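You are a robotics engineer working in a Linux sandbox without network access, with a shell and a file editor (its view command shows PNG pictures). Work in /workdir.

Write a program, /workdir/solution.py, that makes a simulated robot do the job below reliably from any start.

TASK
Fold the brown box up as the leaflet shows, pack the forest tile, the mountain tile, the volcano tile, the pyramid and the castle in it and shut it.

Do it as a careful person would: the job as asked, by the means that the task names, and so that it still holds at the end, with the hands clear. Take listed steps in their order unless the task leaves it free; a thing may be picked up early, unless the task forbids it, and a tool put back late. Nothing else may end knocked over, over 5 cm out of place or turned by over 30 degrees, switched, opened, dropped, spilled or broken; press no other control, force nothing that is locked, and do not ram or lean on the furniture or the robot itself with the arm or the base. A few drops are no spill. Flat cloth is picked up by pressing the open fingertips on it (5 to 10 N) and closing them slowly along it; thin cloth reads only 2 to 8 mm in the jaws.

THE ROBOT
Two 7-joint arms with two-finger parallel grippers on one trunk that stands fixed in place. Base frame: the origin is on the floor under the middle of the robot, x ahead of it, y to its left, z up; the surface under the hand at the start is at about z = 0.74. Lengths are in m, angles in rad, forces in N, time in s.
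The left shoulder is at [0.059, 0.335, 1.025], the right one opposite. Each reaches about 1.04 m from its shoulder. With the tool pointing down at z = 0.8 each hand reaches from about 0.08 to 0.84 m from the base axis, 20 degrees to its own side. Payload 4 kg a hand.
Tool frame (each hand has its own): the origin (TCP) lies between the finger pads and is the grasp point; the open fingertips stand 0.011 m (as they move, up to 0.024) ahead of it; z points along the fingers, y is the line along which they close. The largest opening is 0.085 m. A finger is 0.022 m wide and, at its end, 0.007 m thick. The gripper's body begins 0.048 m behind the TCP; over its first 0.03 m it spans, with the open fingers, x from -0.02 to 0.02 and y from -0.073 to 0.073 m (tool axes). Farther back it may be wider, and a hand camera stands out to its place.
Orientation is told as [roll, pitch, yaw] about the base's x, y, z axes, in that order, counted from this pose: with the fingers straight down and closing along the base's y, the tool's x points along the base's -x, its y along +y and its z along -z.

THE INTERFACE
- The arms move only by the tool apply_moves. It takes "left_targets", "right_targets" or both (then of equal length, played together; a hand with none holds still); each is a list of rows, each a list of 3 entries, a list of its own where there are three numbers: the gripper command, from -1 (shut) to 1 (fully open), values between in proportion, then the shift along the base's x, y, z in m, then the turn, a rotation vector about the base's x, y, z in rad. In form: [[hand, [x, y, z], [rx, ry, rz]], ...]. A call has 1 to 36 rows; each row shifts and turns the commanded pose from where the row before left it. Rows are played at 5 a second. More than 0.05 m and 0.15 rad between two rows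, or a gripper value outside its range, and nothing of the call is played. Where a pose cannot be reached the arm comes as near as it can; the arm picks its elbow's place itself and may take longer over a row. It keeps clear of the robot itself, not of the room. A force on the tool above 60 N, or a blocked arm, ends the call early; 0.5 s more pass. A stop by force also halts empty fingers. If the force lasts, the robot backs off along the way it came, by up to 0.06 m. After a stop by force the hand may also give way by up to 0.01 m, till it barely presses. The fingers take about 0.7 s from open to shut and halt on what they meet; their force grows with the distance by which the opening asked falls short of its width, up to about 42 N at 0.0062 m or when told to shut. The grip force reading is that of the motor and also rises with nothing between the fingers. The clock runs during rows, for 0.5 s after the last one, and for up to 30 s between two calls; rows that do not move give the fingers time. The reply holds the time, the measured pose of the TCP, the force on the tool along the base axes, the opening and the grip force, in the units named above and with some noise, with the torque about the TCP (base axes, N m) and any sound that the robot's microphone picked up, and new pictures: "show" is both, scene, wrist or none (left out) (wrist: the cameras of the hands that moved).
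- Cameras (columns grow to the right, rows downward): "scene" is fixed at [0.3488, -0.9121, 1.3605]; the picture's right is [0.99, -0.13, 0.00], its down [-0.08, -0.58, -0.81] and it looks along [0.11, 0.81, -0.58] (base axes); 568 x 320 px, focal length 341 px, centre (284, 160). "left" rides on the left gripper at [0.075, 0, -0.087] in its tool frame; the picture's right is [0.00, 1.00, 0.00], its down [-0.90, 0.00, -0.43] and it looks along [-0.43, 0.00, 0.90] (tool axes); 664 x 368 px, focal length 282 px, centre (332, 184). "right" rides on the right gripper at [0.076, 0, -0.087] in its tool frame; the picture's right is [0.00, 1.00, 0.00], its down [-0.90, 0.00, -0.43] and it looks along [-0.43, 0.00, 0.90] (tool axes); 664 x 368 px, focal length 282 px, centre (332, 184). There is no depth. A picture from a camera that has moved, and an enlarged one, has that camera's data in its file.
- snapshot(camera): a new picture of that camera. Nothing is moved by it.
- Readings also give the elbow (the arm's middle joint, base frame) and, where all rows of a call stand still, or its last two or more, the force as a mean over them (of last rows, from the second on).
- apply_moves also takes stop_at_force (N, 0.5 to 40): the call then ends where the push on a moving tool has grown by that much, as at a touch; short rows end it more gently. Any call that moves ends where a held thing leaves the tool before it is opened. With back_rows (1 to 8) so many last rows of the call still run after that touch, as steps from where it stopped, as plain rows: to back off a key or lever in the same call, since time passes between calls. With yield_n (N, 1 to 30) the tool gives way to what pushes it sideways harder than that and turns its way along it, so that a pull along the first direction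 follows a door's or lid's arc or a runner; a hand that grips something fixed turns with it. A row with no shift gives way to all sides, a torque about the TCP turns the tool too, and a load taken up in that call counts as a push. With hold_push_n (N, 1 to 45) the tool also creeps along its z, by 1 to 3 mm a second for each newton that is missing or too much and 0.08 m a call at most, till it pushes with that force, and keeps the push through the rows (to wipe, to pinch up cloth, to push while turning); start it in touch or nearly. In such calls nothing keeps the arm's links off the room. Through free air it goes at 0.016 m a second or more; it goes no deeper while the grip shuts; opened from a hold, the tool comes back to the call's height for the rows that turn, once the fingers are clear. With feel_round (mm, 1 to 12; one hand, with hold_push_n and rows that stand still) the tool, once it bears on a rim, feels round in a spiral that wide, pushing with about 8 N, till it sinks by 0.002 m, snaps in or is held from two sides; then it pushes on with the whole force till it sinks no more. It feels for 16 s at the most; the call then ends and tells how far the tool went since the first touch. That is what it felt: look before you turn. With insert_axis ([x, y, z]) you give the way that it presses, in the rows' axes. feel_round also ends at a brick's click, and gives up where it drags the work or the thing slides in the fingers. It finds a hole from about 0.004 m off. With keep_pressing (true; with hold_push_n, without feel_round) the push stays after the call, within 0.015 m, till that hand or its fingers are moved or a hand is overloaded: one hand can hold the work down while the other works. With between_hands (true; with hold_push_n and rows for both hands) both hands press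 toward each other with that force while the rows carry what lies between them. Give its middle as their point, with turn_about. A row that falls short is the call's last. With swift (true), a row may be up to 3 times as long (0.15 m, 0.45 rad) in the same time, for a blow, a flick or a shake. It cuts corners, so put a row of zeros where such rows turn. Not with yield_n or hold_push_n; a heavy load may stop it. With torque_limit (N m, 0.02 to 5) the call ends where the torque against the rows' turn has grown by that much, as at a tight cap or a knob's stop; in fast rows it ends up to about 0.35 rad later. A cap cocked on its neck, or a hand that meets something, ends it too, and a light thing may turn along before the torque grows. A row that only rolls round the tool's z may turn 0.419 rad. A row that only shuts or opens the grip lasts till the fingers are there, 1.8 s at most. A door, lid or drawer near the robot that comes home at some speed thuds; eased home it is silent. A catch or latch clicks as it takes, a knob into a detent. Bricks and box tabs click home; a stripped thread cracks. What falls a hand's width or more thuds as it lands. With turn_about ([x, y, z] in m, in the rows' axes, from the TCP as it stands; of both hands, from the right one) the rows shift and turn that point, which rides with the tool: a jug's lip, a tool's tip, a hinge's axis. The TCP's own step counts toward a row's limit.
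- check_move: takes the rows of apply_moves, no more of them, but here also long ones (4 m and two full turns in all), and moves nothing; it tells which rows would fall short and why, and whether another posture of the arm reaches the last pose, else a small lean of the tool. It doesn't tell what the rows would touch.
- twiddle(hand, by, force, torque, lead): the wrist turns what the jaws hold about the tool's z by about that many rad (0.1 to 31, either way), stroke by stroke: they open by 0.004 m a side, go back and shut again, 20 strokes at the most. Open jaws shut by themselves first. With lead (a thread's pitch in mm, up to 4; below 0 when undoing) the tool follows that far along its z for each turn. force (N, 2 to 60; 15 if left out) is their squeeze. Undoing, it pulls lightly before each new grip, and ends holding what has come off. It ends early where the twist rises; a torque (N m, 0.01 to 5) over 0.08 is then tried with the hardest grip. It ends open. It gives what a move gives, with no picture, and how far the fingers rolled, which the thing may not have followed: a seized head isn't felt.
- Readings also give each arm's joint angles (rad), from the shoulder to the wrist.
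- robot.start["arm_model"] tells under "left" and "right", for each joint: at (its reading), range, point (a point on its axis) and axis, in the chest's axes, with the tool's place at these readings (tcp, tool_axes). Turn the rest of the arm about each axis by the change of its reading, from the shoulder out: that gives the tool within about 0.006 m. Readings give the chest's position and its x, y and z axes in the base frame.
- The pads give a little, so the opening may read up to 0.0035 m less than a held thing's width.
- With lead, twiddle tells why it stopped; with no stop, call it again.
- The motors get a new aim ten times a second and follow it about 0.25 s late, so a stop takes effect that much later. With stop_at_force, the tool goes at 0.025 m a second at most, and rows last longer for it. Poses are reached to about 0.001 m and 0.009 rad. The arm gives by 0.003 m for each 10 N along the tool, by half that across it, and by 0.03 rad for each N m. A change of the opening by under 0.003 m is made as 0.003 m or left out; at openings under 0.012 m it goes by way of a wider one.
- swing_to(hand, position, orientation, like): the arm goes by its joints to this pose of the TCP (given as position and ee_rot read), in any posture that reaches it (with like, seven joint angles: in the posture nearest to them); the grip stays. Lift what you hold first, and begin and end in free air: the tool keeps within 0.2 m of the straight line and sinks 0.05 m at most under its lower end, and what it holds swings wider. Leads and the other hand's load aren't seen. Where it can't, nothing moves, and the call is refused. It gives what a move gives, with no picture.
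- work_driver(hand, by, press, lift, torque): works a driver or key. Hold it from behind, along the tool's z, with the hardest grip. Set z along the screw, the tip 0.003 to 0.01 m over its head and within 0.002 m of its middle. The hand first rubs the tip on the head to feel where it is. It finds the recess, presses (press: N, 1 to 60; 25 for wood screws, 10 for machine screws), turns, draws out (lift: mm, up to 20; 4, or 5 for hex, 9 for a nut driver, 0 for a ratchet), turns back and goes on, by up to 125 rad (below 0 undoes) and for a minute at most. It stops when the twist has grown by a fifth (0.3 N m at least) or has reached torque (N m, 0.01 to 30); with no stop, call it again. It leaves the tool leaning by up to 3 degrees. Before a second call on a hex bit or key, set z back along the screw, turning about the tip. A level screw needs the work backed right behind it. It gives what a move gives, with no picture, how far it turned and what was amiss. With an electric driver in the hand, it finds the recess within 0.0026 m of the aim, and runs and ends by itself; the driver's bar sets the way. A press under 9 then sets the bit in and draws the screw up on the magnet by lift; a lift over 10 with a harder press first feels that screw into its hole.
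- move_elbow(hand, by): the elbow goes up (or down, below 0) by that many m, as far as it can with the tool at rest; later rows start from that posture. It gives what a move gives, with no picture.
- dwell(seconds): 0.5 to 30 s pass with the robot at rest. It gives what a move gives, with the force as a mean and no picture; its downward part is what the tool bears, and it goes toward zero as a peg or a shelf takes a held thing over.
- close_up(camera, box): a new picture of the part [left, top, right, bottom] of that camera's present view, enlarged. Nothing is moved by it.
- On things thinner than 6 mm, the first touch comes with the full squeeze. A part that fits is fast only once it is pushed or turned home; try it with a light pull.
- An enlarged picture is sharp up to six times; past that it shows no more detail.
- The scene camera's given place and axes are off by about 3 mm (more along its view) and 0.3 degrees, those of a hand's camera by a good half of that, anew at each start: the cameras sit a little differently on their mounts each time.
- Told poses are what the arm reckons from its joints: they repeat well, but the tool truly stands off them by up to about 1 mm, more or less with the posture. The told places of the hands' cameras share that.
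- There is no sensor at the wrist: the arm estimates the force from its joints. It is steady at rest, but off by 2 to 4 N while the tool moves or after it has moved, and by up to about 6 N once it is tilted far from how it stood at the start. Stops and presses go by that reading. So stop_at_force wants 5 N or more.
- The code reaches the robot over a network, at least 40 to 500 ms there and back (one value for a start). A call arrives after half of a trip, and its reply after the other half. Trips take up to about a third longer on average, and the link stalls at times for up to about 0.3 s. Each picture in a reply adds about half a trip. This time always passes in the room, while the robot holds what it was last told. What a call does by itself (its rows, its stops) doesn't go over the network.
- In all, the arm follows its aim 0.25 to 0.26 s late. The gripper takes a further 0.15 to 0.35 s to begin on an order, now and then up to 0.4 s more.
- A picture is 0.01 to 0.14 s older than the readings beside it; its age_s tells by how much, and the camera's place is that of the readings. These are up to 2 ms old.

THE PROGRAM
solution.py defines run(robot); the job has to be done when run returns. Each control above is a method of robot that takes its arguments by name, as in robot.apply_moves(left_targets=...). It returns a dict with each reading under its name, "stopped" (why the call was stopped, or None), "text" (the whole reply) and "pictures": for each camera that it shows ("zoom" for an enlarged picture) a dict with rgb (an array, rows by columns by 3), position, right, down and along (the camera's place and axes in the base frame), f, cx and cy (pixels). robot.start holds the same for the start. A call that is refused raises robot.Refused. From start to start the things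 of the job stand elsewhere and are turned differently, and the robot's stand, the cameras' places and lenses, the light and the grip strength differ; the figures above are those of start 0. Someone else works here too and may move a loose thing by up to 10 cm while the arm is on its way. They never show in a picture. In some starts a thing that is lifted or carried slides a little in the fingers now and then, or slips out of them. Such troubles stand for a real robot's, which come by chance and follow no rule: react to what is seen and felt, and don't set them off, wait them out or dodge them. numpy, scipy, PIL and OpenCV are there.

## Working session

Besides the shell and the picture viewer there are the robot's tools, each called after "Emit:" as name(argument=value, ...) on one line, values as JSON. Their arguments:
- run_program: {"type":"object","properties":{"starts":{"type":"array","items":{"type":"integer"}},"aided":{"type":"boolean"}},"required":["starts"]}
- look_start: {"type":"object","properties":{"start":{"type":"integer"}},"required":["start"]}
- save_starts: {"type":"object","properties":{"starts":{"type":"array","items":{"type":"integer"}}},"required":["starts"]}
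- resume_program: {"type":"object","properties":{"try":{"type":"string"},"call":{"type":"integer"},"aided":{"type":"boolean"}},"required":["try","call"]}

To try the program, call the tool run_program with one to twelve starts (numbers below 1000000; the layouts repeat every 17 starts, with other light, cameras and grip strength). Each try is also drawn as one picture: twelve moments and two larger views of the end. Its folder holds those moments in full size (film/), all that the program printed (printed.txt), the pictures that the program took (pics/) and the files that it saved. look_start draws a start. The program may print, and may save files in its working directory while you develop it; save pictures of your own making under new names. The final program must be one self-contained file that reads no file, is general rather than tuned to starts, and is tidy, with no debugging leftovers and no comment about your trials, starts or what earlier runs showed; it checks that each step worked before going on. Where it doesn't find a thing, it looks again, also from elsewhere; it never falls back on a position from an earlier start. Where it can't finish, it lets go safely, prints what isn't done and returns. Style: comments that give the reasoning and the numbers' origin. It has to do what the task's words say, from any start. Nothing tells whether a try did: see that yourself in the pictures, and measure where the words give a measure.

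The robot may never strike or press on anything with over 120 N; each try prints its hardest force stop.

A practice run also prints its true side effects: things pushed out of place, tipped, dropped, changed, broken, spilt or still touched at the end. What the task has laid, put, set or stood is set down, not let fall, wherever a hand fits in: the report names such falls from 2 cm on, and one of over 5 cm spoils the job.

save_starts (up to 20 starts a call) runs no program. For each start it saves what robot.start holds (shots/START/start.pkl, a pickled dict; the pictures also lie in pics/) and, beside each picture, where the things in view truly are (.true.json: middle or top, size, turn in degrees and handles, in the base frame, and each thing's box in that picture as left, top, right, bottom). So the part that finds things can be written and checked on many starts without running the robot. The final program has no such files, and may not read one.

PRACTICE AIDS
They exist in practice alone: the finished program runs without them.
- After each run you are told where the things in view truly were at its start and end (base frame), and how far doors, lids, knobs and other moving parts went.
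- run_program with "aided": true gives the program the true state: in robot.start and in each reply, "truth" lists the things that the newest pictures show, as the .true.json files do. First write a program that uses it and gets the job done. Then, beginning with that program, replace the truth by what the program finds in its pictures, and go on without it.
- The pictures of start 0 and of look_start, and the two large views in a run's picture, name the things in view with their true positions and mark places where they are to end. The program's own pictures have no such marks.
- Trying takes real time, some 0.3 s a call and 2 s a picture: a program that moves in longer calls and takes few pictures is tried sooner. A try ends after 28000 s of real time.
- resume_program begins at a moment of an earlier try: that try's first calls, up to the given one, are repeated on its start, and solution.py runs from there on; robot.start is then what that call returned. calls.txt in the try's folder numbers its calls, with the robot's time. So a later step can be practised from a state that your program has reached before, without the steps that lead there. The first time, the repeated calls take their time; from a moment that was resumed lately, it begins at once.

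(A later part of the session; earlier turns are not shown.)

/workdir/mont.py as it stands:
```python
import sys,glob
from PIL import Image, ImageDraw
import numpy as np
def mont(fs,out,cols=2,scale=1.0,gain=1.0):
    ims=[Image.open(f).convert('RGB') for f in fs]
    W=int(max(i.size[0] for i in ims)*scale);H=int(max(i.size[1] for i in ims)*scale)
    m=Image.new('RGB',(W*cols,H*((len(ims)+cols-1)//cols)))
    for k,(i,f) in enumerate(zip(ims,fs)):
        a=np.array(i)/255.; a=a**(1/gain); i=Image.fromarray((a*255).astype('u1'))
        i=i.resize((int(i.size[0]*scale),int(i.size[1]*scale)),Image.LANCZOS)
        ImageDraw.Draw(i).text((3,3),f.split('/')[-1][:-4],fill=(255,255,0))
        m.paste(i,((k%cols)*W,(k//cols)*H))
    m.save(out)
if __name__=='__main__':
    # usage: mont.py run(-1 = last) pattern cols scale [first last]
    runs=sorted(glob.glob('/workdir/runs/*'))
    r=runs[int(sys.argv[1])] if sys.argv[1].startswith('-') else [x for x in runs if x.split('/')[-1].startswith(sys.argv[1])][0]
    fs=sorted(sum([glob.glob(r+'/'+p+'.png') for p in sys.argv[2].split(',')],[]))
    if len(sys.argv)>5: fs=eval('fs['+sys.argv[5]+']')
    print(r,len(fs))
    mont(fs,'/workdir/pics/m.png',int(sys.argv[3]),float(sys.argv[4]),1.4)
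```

```bash
cd /workdir && ls && wc -l dev/*.py
```

```text
__pycache__
b.sh
dev
fitc.py
lay.py
mont.py
ortho.py
pics
runs
shots
solution.py
start0
   20 dev/e1.py
   11 dev/e2.py
    6 dev/e3.py
    6 dev/e4.py
   14 dev/e5.py
   15 dev/e6.py
   19 dev/e7.py
   16 dev/e8.py
  130 dev/lib.py
   86 dev/lib0.py
  129 dev/ops.py
  452 total
```

```bash
cd /workdir && cat dev/lib.py dev/ops.py dev/e6.py dev/e7.py
```

```text
import numpy as np, json, re
from collections import namedtuple
from scipy.spatial.transform import Rotation as Rot
np.set_printoptions(precision=1,suppress=True,linewidth=200)
R0=np.diag([-1.,1,-1])
D=np.pi/180
HANDS=('left','right')
def rv(v): return Rot.from_rotvec(v).as_matrix()
def rz(a): return rv([0,0,a*D])
def rx(a): return rv([a*D,0,0])
def ry(a): return rv([0,a*D,0])
def tiplen(w): return np.interp(w,[0,20,40,60,85],[24,23.7,22,18.7,11])
def sn(a): return np.sin(a*D)
def cs(a): return np.cos(a*D)
# hand pose in base frame: tcp (m), yaw (deg, wound), lean vector (deg; way the wrist leans), opening (mm)
class Pose:
    def __init__(s,p,yaw,lean,w): s.p=np.array(p,float); s.yaw=yaw; s.lean=np.array(lean,float); s.w=w
    @property
    def R(s): return rv([-s.lean[1]*D,s.lean[0]*D,0])@rz(s.yaw)@R0
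    def mix(s,o,t): return Pose(s.p+(o.p-s.p)*t,s.yaw+(o.yaw-s.yaw)*t,s.lean+(o.lean-s.lean)*t,o.w)
    def moved(s,d,w=None): return Pose(s.p+np.array(d)/1000,s.yaw,s.lean,s.w if w is None else w)
def split(R,near):
    a=-R[:,2]; n=np.hypot(a[0],a[1]); lean=a[:2]/max(n,1e-9)*np.arctan2(n,a[2])/D
    Y=rv([-lean[1]*D,lean[0]*D,0]).T@R@R0; yaw=np.arctan2(Y[1,0],Y[0,0])/D
    return yaw+360*np.round((near-yaw)/360),lean
MODEL={'left': {'at': [-0.16266, 0.26459, -0.38711, 1.4563, 0.09948, 1.44025, 2.9161], 'range': [[-3.05433, 3.05433], [-2.19911, 2.19911], [-3.05433, 3.05433], [0.03491, 2.53073], [-3.05433, 3.05433], [-2.04204, 2.04204], [-3.05433, 3.05433]], 'point': [[0.06, 0.33, -0.1284], [0.0591, 0.3353, 0.0], [0.1124, 0.3505, 0.2031], [0.1653, 0.3532, 0.4068], [0.3654, 0.3008, 0.3802], [0.4678, 0.2772, 0.3664], [0.4677, 0.277, 0.199]], 'axis': [[0.0, 0.0, -1.0], [-0.1619, 0.9868, 0.0], [0.258, 0.0423, 0.9652], [0.2096, 0.9728, -0.0987], [0.9664, -0.2215, -0.1302], [0.2233, 0.9747, -0.0003], [-0.0001, -0.0003, -1.0]], 'slides': [False, False, False, False, False, False, False], 'tcp': [0.4677, 0.277, 0.0569], 'tool_axes': [[-1.0, -0.0002, 0.0001], [-0.0002, 1.0, -0.0003], [-0.0001, -0.0003, -1.0]]}, 'right': {'at': [0.24103, 0.3557, -0.41818, 1.33413, 0.14277, 1.48056, 2.49338], 'range': [[-3.05433, 3.05433], [-2.19911, 2.19911], [-3.05433, 3.05433], [0.03491, 2.53073], [-3.05433, 3.05433], [-2.04204, 2.04204], [-3.05433, 3.05433]], 'point': [[0.06, -0.33, -0.1284], [0.0613, -0.3352, 0.0], [0.134, -0.3239, 0.1972], [0.2014, -0.3014, 0.3953], [0.3631, -0.1709, 0.3775], [0.4471, -0.107, 0.368], [0.447, -0.1069, 0.2006]], 'axis': [[0.0, 0.0, 1.0], [-0.2386, 0.9711, 0.0], [-0.3382, -0.0831, -0.9374], [-0.5877, 0.7966, 0.1414], [-0.7938, -0.6015, 0.0897], [-0.604, 0.797, -0.0003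], [-0.0005, 0.0, 1.0]], 'slides': [False, False, False, False, False, False, False], 'tcp': [0.4471, -0.1069, 0.0585], 'tool_axes': [[-1.0, -0.0002, -0.0005], [-0.0002, 1.0, 0.0], [0.0005, 0.0, -1.0]]}}
class Rig:
    def __init__(s,robot):
        s.robot=robot; s.r=robot.start; s.T={}; s.tr=[]
        s.take(s.r); s.cmd={}; s.model=robot.start.get('arm_model') or MODEL
        for h,sg in(('left',1),('right',-1)):
            q7=s.r[h+'_joint angles'][6]/D
            s.cmd[h]=s.pose(h,sg*(180-q7))
            if s.cmd[h].w>84: s.cmd[h].w=85
            if s.cmd[h].w<2: s.cmd[h].w=0
    def take(s,r):
        if 'left_position' in r: s.r=r
        if r.get('truth'): s.tr=r['truth']
        for t in r.get('truth') or []: s.T[t['name']]=t
        return r
    def frame(s):
        b=s.T['brown box']; s.o=np.array([b['centre'][0],b['centre'][1],0.740]); s.yaw=(b['yaw']+360)%360-180; s.B=rz(s.yaw)
    def pose(s,h,near=None):
        R=Rot.from_euler('xyz',s.r[h+'_ee_rot']).as_matrix()@R0
        yaw,lean=split(R,s.cmd[h].yaw if near is None else near)
        return Pose(s.r[h+'_position'],yaw,lean,s.r[h+'_gripper_width']*1000)
    def W(s,p): return s.o+s.B@np.array(p,float)/1000
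    def P(s,p,yaw,lean=(0,0),w=0,off=(0,0,0)):
        "pose whose tip (+off, mm, given along the upright hand's box axes) is at box point p"
        q=Pose([0,0,0],yaw+s.yaw,s.B[:2,:2]@np.array(lean,float),w); R=q.R
        o=(rz(yaw)@R0).T@np.array(off,float)+[0,0,tiplen(w)]
        q.p=s.W(p)-R@o/1000
        return q
    def steps(s,h,way,step,astep):
        a=s.cmd[h]; out=[]
        for b in way:
            dy=abs(b.yaw-a.yaw)*D; dl=np.linalg.norm(b.lean-a.lean)*D
            n=max(1,int(np.ceil(max(np.linalg.norm(b.p-a.p)*1000/step,np.hypot(dy,dl)*1.1/astep)-1e-9)))
            out+=[a.mix(b,(k+1)/n) for k in range(n)]; a=b
        return out
    def go(s,left=None,right=None,step=40,astep=0.145,show='none',hold=1,again=2,**kw):
        ways={h:([w] if isinstance(w,Pose) else w) for h,w in(('left',left),('right',right)) if w is not None}
        st={h:s.steps(h,w,step,astep) for h,w in ways.items()}
        n=max(len(r) for r in st.values())+hold
        for h in st: st[h]+=[st[h][-1]]*(n-len(st[h]))
        for i in range(0,n,36):
            rows={}
            for h in st:
                rows[h]=[]; a=s.cmd[h]
                for b in st[h][i:i+36]:
                    rows[h].append([float(np.clip(b.w/42.5-1,-1,1)),(b.p-a.p).tolist(),Rot.from_matrix(b.R@a.R.T).as_rotvec().tolist()]); a=b
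                s.cmd[h]=a
            r=s.take(s.robot.apply_moves(**{h+'_targets':rows[h] for h in rows},show=show if i+36>=n else 'none',**kw))
            if 'out of reach' in r['text']: raise RuntimeError(r['text'][r['text'].index('out of reach')-12:][:250])
            if r['stopped']:
                print('  STOP',r['stopped'][:70])
                if 'passed its limit' in r['stopped']: raise RuntimeError('force')
                for h in st: w=s.cmd[h].w; s.cmd[h]=s.pose(h); s.cmd[h].w=w
                if 'left the tool' in r['stopped'] and again:
                    m=int(re.search(r'row (\d+)',r['stopped']).group(1))
                    return s.go(**{h:st[h][min(i+m,n-1):] for h in st},step=step,astep=astep,show=show,hold=0,again=again-1,**kw)
                break
        ex=[l for l in r['text'].split('\n') if not l.startswith(('t:','left_','right_','chest','truth','left joints','right joints','stops so')) and l.strip() and l!=r['stopped']]
        if ex: print('  TXT',' / '.join(ex)[:200])
        return r
    def resync(s,h):
        if np.linalg.norm(s.err(h))>3: w=s.cmd[h].w; s.cmd[h]=s.pose(h); s.cmd[h].w=w
    def tip(s,h):
        q=s.pose(h); return s.B.T@(q.p+q.R[:,2]*tiplen(q.w)/1000-s.o)*1000
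    def err(s,h): return s.B.T@(s.pose(h).p-s.cmd[h].p)*1000
    def F(s,h): return s.B.T@np.array(s.r[h+'_ft_force'])
    def say(s,msg='',hands=HANDS):
        o='%.0fs %s'%(s.r['t'],msg)
        for h in hands: o+=' | %s %s e%s F%s w%.0f'%(h[0],s.tip(h),s.err(h),s.F(h),s.r[h+'_gripper_width']*1000)
        print(o)
    def ang(s,msg=''):
        o=[('%s=%.0f'%(''.join(w[0] for w in t['name'].split()[2:]) if t['name']!='brown box lid' else 'lid',t['now'])) for t in s.tr if 'now' in t and abs(t['now'])>0.7]
        b=[t for t in s.tr if t['name']=='brown box']
        print('   ANG',msg,' '.join(sorted(o)),(b[0]['centre'],b[0]['yaw'],b[0]['tilt']) if b else '')
    def a(s,name): return ([t['now'] for t in s.tr if t['name']=='brown box '+name] or ['?'])[0]
    def look(s,msg='',cam='scene'):
        s.take(s.robot.snapshot(camera=cam)); s.ang(msg)
    def zoom(s,cam,p,half=40):
        if cam=='scene':
            if not hasattr(s,'sc'): s.sc=s.robot.start['pictures'].get('scene') or s.robot.snapshot(camera='scene')['pictures']['scene']
            c=s.sc; pos,rt,dn,al=[np.array(c[k]) for k in('position','right','down','along')]; f,cx,cy=c['f'],c['cx'],c['cy']
        else:
            q=s.pose(cam); R=q.R; pos=q.p+R@[0.0755,0,-0.087]; rt,dn,al=R@[0,1,0],R@[-.903,0,-.43],R@[-.43,0,.903]; f,cx,cy=282,332,184
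        d=s.W(p)-pos; u=cx+f*(d@rt)/(d@al); v=cy+f*(d@dn)/(d@al)
        hw=half*16/9; u=np.clip(u,hw,2*cx-hw); v=np.clip(v,half,2*cy-half)
        s.take(s.robot.close_up(camera=cam,box=[int(u-hw),int(v-half),int(u+hw),int(v+half)]))
    def give(s,h):
        "compliance of the tip, mm per N, box axes"
        m=s.model[h]; q=s.r[h+'_joint angles']; P=np.array(m['point']); A=np.array(m['axis']); t=np.array(m['tcp'])
        for i in range(7):
            R=rv(A[i]*(q[i]-m['at'][i]))
            P[i+1:]=(P[i+1:]-P[i])@R.T+P[i]; A[i+1:]=A[i+1:]@R.T; t=R@(t-P[i])+P[i]
        z=s.pose(h).R[:,2]; J=np.cross(A,t+z*.02-P).T
        C=1000*(J/np.array([1200]*4+[700]*3))@J.T+0.15*np.eye(3)+0.13*np.outer(z,z)
        return s.B.T@C@s.B
    def load(s,h,q,F,C=None):
        "aim that puts force F (box axes) on the tool when it stands at q"
        F=np.array(F,float); C=s.give(h) if C is None else C
        return q.moved(s.B@(-C@F-[0,0,2]))
    def press(s,h,q,force=35):
        "press down at pose q (tips on the card), cancelling the side force"
        s.go(**{h:q.moved([0,0,10])}); f0=s.F(h)
        s.go(**{h:[q,s.load(h,q,(0,0,force))]},step=6)
        f=s.F(h)-f0; s.say('press',[h]); print('   df',f)
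        if abs(f[2]-force)>4: s.go(**{h:s.cmd[h].moved(s.B@s.give(h)@[0,0,f[2]-force])},step=5)
def sync(s,cam='scene'):
    s.take(s.robot.snapshot(camera=cam)); s.frame()
def up(s,h,z):
    q=s.cmd[h]; return Pose([q.p[0],q.p[1],0.74+z/1000],q.yaw,q.lean,q.w)
def drag(s,x,y,yaw,v=-40):
    G=lambda z: s.P([0,v,z],-270,(0,0),85)
    s.go(right=[up(s,'right',250),G(150),G(15)],hold=0)
    s.go(right=G(3-10),step=6); s.say('pressed',['right'])
    o0,y0=s.o.copy(),s.yaw; way=[]
    for t in np.linspace(0,1,11)[1:]:
        s.o=o0+t*(np.array([x,y,0.74])-o0); s.yaw=y0+t*(yaw-y0); s.B=rz(s.yaw); way.append(G(3-10))
    s.go(right=way,step=12,astep=0.07); s.say('dragged',['right'])
    s.go(right=G(100),step=25,show='scene'); s.ang(); s.frame()
def side(s,k,over=142,t=10):
    P=lambda u,z,v=-30: s.P([k*u,v,z],-270,(5*k,0),85,(42.5*k,0,0))
    arc=lambda a,r=39: P(96.5+r*cs(a),r*sn(a))
    s.go(right=[up(s,'right',120),P(155,110),P(155,15)],hold=0)
    s.go(right=P(155,-2),step=6)
    s.go(right=P(136,-2),step=4)
    s.go(right=[arc(a) for a in range(5,61,5)],step=4,hold=0)
    s.go(right=[arc(a) for a in np.linspace(70,over,8)],step=8,show='scene'); s.say('over',['right']); s.ang()
    s.robot.dwell(seconds=t)
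    s.go(right=[arc(a) for a in range(int(over),70,-20)]+[P(120,40),P(120,110)],step=20,show='scene'); s.ang('rest')
def ear(s,h,k,j,over=148,t=4,r=40,z=25):
    "k: side (+1 far), j: +1 front, -1 back"
    yaw0=(180-90*k) if h=='left' else (-180+90*k)
    def E(a,w,z=z):
        return s.P([k*(96.5-r*sn(a)),j*(78.5+r*cs(a)),z],yaw0+k*j*a,(0,0),w)
    s.go(**{h:[up(s,h,90),E(-5,44,75),E(-5,44)]},hold=0)
    s.go(**{h:E(0,0)},hold=3)
    s.go(**{h:[E(a,0) for a in np.linspace(0,over,21)]}); s.say('over',[h])
    s.robot.dwell(seconds=t)
    s.go(**{h:[E(a,0) for a in np.linspace(over,86,9)]},hold=0)
    s.go(**{h:E(86,30)},hold=3)
    s.go(**{h:E(86,30,75)},show='scene'); s.ang('rest')
FW=('front wall','wall top','inner wall','left side','right side','left front ear','right front ear')
def front_curl(s,top=62):
    P=lambda v,z: s.P([0,v,z],0,(0,6),55,(0,27.5,0))
    arc=lambda a,r=39.5: P(135+r*cs(a),r*sn(a))
    s.go(left=[up(s,'left',120),P(196,110),P(196,15)] if s.tip('left')[2]>30 else P(196,15),hold=0)
    s.go(left=P(196,-2),step=6)
    s.go(left=P(174.5,-2),step=4); a0=0
    for a in (20,40,top):
        s.go(left=[arc(b) for b in np.linspace(a0,a,5)[1:]],step=4,show='scene'); a0=a
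        print(a,s.F('left'),s.err('left'),[s.a(n) for n in FW[:3]])
    s.go(left=[arc(top-20,45),arc(20,62),P(200,40)],step=10,show='scene'); print('rest',[s.a(n) for n in FW[:3]])
def front_roll(s):
    B=lambda v,z,l,w=50,o=7: s.P([0,v,z],0,(0,l),w,(0,-w/2-o,0))
    s.go(left=[B(200,45,0),B(196,4,0)],step=20)
    for p in ([(183,4,0),(171,32,4)],[(160,46,6),(148,57,8)],[(135,69,10),(120,78,12)],[(100,85,14),(82,86,15)],[(68,84,15),(55,79,15)],[(43,70,15),(34,58,15)]):
        s.go(left=[B(*q) for q in p],step=8,show='scene'); print(p[-1],s.F('left'),[s.a(n) for n in FW])
    for cc in ((0,10),(20,30),(40,50),(60,70),(80,)):
        way=[]
        for c in cc:
            v=75.5-38*cs(c)-1.5*sn(c); z=51-38*sn(c)+1.5*cs(c); l=np.interp(c,[15,60],[15,0])
            way.append(B(v,z,l,(84-v)/cs(l),0))
        s.go(left=way,step=4,show='scene'); print(c,s.F('left'),'%.0f'%s.pose('left').w,[s.a(n) for n in FW])
    s.go(left=s.P([0,78.8,14],0,(0,0),0),hold=4,show='both'); s.say('pinch',['left']); print([s.a(n) for n in FW])
    s.go(left=s.P([0,78.8,14],0,(0,0),40),hold=4); s.go(left=s.P([0,78.8,100],0,(0,0),40),show='both'); s.ang('end')
LW=('back wall','lid','left lid wing','right lid wing','lid flap')
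def hook(s,h,P,L,out,perp,top=60,axial=16):
    "P(r,z): pad pose at distance r outward of the hinge; L flap length; returns the hinge's offset"
    out=np.array(out,float); Z=np.array([0,0,1.])
    s.go(**{h:[up(s,h,max(100,s.tip(h)[2])),P(L+10,90),P(L+10,12)]},hold=0)
    C=s.give(h); f0=s.F(h); want=out*(axial+2)+5*Z
    s.go(**{h:[s.load(h,P(L+10,0),5*Z,C),s.load(h,P(L+2,0),5*Z+3*out,C),s.load(h,P(L,0),want,C)]},step=4)
    for k in range(4):
        e=(s.B.T@(s.pose(h).p-P(L,0).p))*1000; f=s.F(h)-f0; print('  edge',(e@out).round(1),'z',e[2].round(1),f)
        if abs((f-want)@out)<3 and abs(f[2]-want[2])<3: break
        d=f-want; d=out*(d@out)+Z*d[2]
        s.go(**{h:s.cmd[h].moved(s.B@C@d*.85)},step=4)
    c=e@out; bias=(s.cmd[h].p-s.load(h,P(L+c,0),want,C).p)*1000; print('  bias',bias)
    def arc(a):
        ax=out*cs(a)+Z*sn(a); pp=out*sn(a)-Z*cs(a)
        return s.load(h,P(c+L*cs(a),L*sn(a)),ax*axial+pp*perp*np.interp(a,[0,20,60],[0,1,.7]),C).moved(bias*np.interp(a,[0,40],[1,0]))
    s.go(**{h:[arc(a) for a in np.linspace(0,top,11)]},step=4,show='scene'); print('  hooked',s.F(h)-f0,end=''); s.ang()
    s.go(**{h:[P(c+(L+4)*cs(top),(L+4)*sn(top)),P(c+L+8,L*.9),P(c+L+8,4)]},step=15,show='scene'); s.ang('up')
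    return c
def sweep(s,h,P,L,c,over,t):
    way=[P(c+L*cs(a),max(3,L*sn(a)-12)) for a in (20,30,40,50,60)]+[P(c+(L-10)*cs(a),(L-10)*sn(a)) for a in np.arange(70,over,12)]+[P(c+(L-10)*cs(over),(L-10)*sn(over))]
    s.go(**{h:way},step=8,show='scene'); print(s.F(h),end=' '); s.ang('over')
    if t: s.robot.dwell(seconds=t)
    s.go(**{h:[P(c+(L-10)*cs(a),(L-10)*sn(a)) for a in range(int(over),70,-20)]+[P(c+L-5,L-10),P(c+L-5,90)]},step=20,show='scene'); s.ang('rest')
def wing(s,k,over=160,t=2,v=-218):
    P=lambda r,z: s.P([k*(92+r),v,z],-270,(5*k,0),60,(30*k,0,0))
    c=hook(s,'right',P,40,(k,0,0),5.5)
    if over: sweep(s,'right',P,40,c,over,t)
    else: s.go(right=P(c+48,90))
def flap(s,over=150,t=2):
    P=lambda r,z: s.P([0,-283-r,z],-180,(0,-5),55,(0,-27.5,0))
    sweep(s,'right',P,41,hook(s,'right',P,41,(0,-1,0),7),over,t)
def raise_by_wing(s,top=72,lean0=-40):
    "near wing pushed upright, pinched and used as the lid's handle"
    def G(t,w,du=0,d=12):
        b,l=t*.85,t*.15; v,z=lidpt(b,l,58,d)
        return s.P([-92+du,v,z],-90,(0,t+lean0),w)
    s.go(right=[G(0,85,-5,80),G(0,85,-5,10)],hold=0)
    s.go(right=[G(0,50,-2,10),G(0,24,0,10)],step=3,hold=2)
    s.go(right=G(0,0,0,10),hold=3,show='scene'); s.say('wing',['right']); s.ang()
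    s.go(right=[G(t,0,0,10) for t in np.linspace(0,top,14)[1:]],step=20,show='scene'); print(s.F('right'),[s.a(n) for n in LW])
    s.robot.dwell(seconds=2)
    s.go(right=[G(t,0,0,10) for t in np.linspace(top,top*.45,6)[1:]],step=20)
    s.go(right=G(top*.45,80,0,10),hold=3)
    q=s.cmd['right']; s.go(right=q.moved(-q.R[:,2]*70),show='scene'); s.ang('rest')
def dirv(t): return np.array([-cs(t),sn(t)])
def lidpt(b,l,r,n=0):
    "(v,z) of the point r along the lid, n toward its inside"
    return np.array([-81.5,1.5])+48.5*dirv(b)+r*dirv(b+l)+n*dirv(b+l+90)
def raise_lid(s,f=100,top=60):
    def G(t,w,d=12):
        b,l=t*.8,t*.2; v,z=lidpt(b,l,153)+d*dirv(t+f)
        return s.P([0,v,z],-180,(0,min(t+f-90,50)),w)
    s.go(right=[up(s,'right',100),G(0,40,70),G(0,40)],hold=0)
    s.go(right=G(0,0),hold=3); s.say('flap',['right'])
    s.go(right=[G(t,0) for t in np.linspace(0,top,12)[1:]],step=20,show='scene'); print(s.F('right'),[s.a(n) for n in LW])
    s.go(right=G(top,50),hold=3,show='scene'); print('rest',[s.a(n) for n in LW])
def pushpt(s,b,l,r=130,lam=None):
    t=b+l; lam=np.interp(t,[10,90,180],[60,25,15]); v,z=lidpt(b,l,r,-1.5)
    return s.P([0,v,z],-180,(0,-lam),0,(0,7,0))
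def fork(s,b,l,al,psi,k=-1,a=30,r=112,w=None,rel=None):
    "jaws on the lid/wing corner: inner pad's corner on the lid, outer pad's corner on the wing at angle al"
    t=b+l; lam=np.interp(t,[15,45,90,125,180],[-52,-42,-18,5,12])
    er=np.r_[0,dirv(t)]; en=np.r_[0,dirv(t+90)]; o=np.array([k,0,0.])
    y0=np.array([k*cs(psi),sn(psi),0]); x0=np.array([-k*sn(psi),cs(psi),0]); y=rx(-lam)@y0
    if w is None:
        nw=o*sn(al)-en*cs(al); w=(1.5+a*sn(al)-1.5*cs(al))/(y@nw)
    A=np.r_[k*(92-a),lidpt(b,l,r,-1.5)]
    q=s.P(A,-270+k*psi,(0,lam),w,x0*11-y0*w/2)
    return q
def run(robot):
    s=Rig(robot); sync(s)
    pr=lambda m: print(m,s.F('left'),s.F('right'),'%.1f %.1f'%(s.pose('left').w,s.r['left_gripper_force']),[s.a(n) for n in FW[:5]],s.tip('right'))
    s.cmd['left'].w=0
    s.go(right=s.P([0,-45,80],-180,(0,-25),0),step=15); s.resync('right')
    s.go(left=s.cmd['left'].moved([50,30,0]),step=10); sync(s)
    T=lambda z: s.P([-80,75,z],-270,(-12,-25),0)
    s.go(right=[s.P([-70,10,90],-270,(-8,-25),0),T(75),T(66)],step=25)
    s.go(left=s.P([0,78.8,14],0,(0,0),13),hold=4,show='scene'); pr('relax')
    s.go(right=T(42),step=4,show='both'); pr(42)
    for k in range(2):
        s.go(left=s.P([0,78.8,14],0,(0,0),0),hold=4,show='both'); pr('pinch')
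        s.go(left=s.P([0,78.8,14],0,(0,0),13),hold=4,show='both'); pr('relax')
    s.go(right=T(70),step=15); s.go(right=s.P([-70,10,90],-270,(-8,-25),0))
    s.go(left=s.P([0,78.8,14],0,(0,0),85),hold=4,show='both'); s.ang('end')
def run(robot):
    s=Rig(robot); sync(s)
    pr=lambda m: print(m,s.F('right'),[s.a(n) for n in LW],s.T['brown box']['centre'])
    H=lambda z: s.P([50,87,z],270,(0,0),0)
    s.go(left=[H(110),H(70)],show='both'); s.frame(); s.press('left',H(52.5),25); sync(s)
    s.go(right=[s.P([0,-330,170],-180,(0,-10),0),s.P([0,-320,40],-180,(0,-60),0),s.P([0,-300,18],-180,(0,-60),0),s.P([0,-255,18],-180,(0,-60),0)])
    s.go(right=[pushpt(s,b,l) for b,l in ((15,3),(40,8),(55,8),(70,8),(85,8),(90,25))],step=15,show='both'); pr('up')
    s.go(right=[pushpt(s,b,l) for b,l in ((85,8),(70,5),(50,0),(30,0))],step=25,show='scene'); s.ang('rest')
    s.go(right=[fork(s,30,0,0,0,w=60)],show='both'); s.frame()
    s.go(right=[fork(s,45,5,0,0,w=60),fork(s,65,8,0,0,w=60),fork(s,85,10,0,3,w=60),fork(s,90,20,0,5,w=60)],step=15,show='both'); pr('fork')
    s.go(right=[fork(s,90,22,40,14),fork(s,90,24,55,20),fork(s,90,26,70,26),fork(s,90,28,85,30),fork(s,90,30,97,32)],step=6,show='both'); pr('in')
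    for l in (40,50,60):
        s.go(right=fork(s,90,l,97,32),step=8,show='both'); pr(l)
    s.go(right=fork(s,90,62,97,20,w=70),step=8,show='both'); pr('open')
    for l in (72,80,88,93):
        s.go(right=fork(s,90,l,97,0,w=20,a=45),step=8,show='both'); pr(l)
    robot.dwell(seconds=3)
    s.go(right=up(s,'right',150),step=15,show='both'); pr('rel')
    s.go(left=[H(52.5),H(120)],step=15); s.take(robot.dwell(seconds=10)); s.look(); s.look(cam='left')
```

```bash
cd /workdir && ls runs/046_start0/pics | head -60; cat runs/046_start0/printed.txt | tail -30; python3 mont.py 046 'pics/*right' 3 0.7 -9:
```

```text
194_left.json
194_left.png
194_scene.json
194_scene.png
195_scene.json
195_scene.png
196_left.json
196_left.png
196_scene.json
196_scene.png
199_scene.json
199_scene.png
201_right.json
201_right.png
201_scene.json
201_scene.png
202_scene.json
202_scene.png
203_right.json
203_right.png
203_scene.json
203_scene.png
204_right.json
204_right.png
204_scene.json
204_scene.png
205_right.json
205_right.png
205_scene.json
205_scene.png
206_right.json
206_right.png
206_scene.json
206_scene.png
207_right.json
207_right.png
207_scene.json
207_scene.png
396s press | l [50.9 86.4 51.7] e[ 4.5 -3.1 16.7] F[-0.8  4.9 22.7] w0
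   df [-0.9  1.5 23. ]
up [-0.7 -0.9  0.2] [90.5, 22.7, 96.2, 48.6, 103.3] [0.467, -0.151, 0.743]
   ANG rest bw=37 fw=90 iw=95 lbe=86 lf=103 lid=7 llw=96 ls=89 rlw=49 rs=89 wt=84 ([0.467, -0.151, 0.741], 179.0, 0)
fork [-2.1 -2.6 -0.9] [90.5, 19.3, '?', 48.6, 103.3] [0.467, -0.151, 0.742]
in [-6.8 -1.9 -0.6] [90.5, 30.3, '?', 71.4, 103.3] [0.469, -0.153, 0.745]
40 [-5.4 -2.7 -1.1] [90.5, 39.6, '?', 73.0, 103.3] [0.47, -0.153, 0.746]
Traceback (most recent call last):
  File "solution.py", line 272, in run
    s.go(right=fork(s,90,l,97,32),step=8,show='both'); pr(l)
    ~~~~^^^^^^^^^^^^^^^^^^^^^^^^^^^^^^^^^^^^^^^^^^^^^
  File "solution.py", line 74, in go
    if 'out of reach' in r['text']: raise RuntimeError(r['text'][r['text'].index('out of reach')-12:][:250])
                                    ^^^^^^^^^^^^^^^^^^^^^^^^^^^^^^^^^^^^^^^^^^^^^^^^^^^^^^^^^^^^^^^^^^^^^^^^
RuntimeError: 
right hand out of reach, approached as far as the arm can: row 2 (row 2: the arm would meet the other arm; short by 0.006 m and 0.0 rad)
right joints allow a turn about the tool's z of: [1.047, -6.283]
chest position: [-0.0005, -0.0001, 1.0247]
ches
/workdir/runs/046_start0 6
```

View /workdir/pics/m.png

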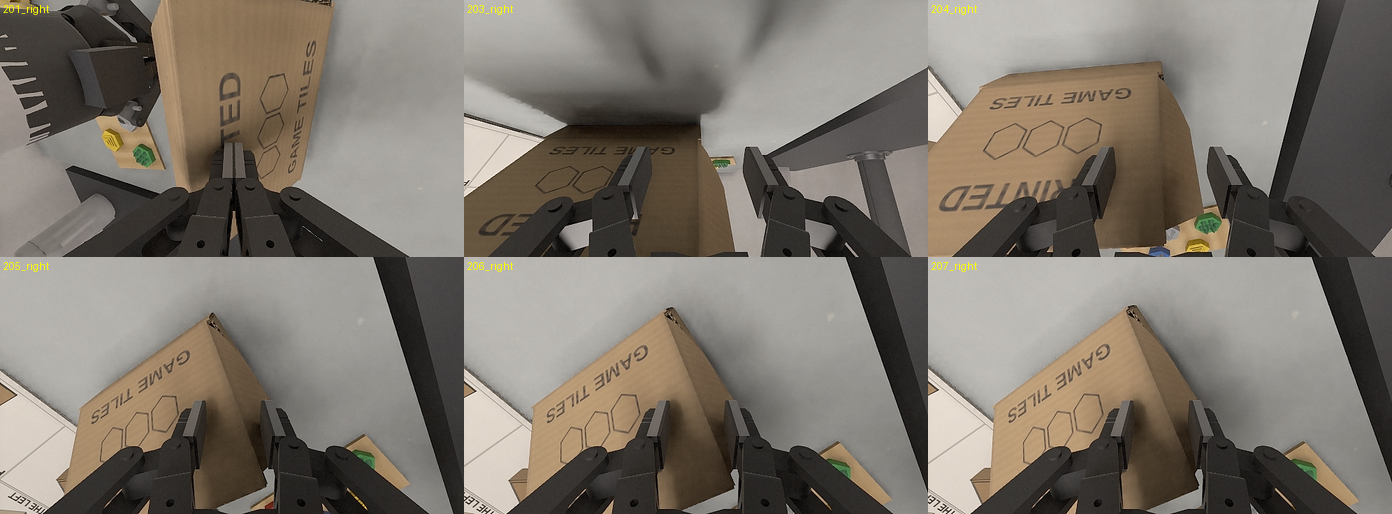

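```bash
cd /workdir && python3 mont.py 046 'pics/*scene' 3 0.8 -6:
```

```text
/workdir/runs/046_start0 6
```

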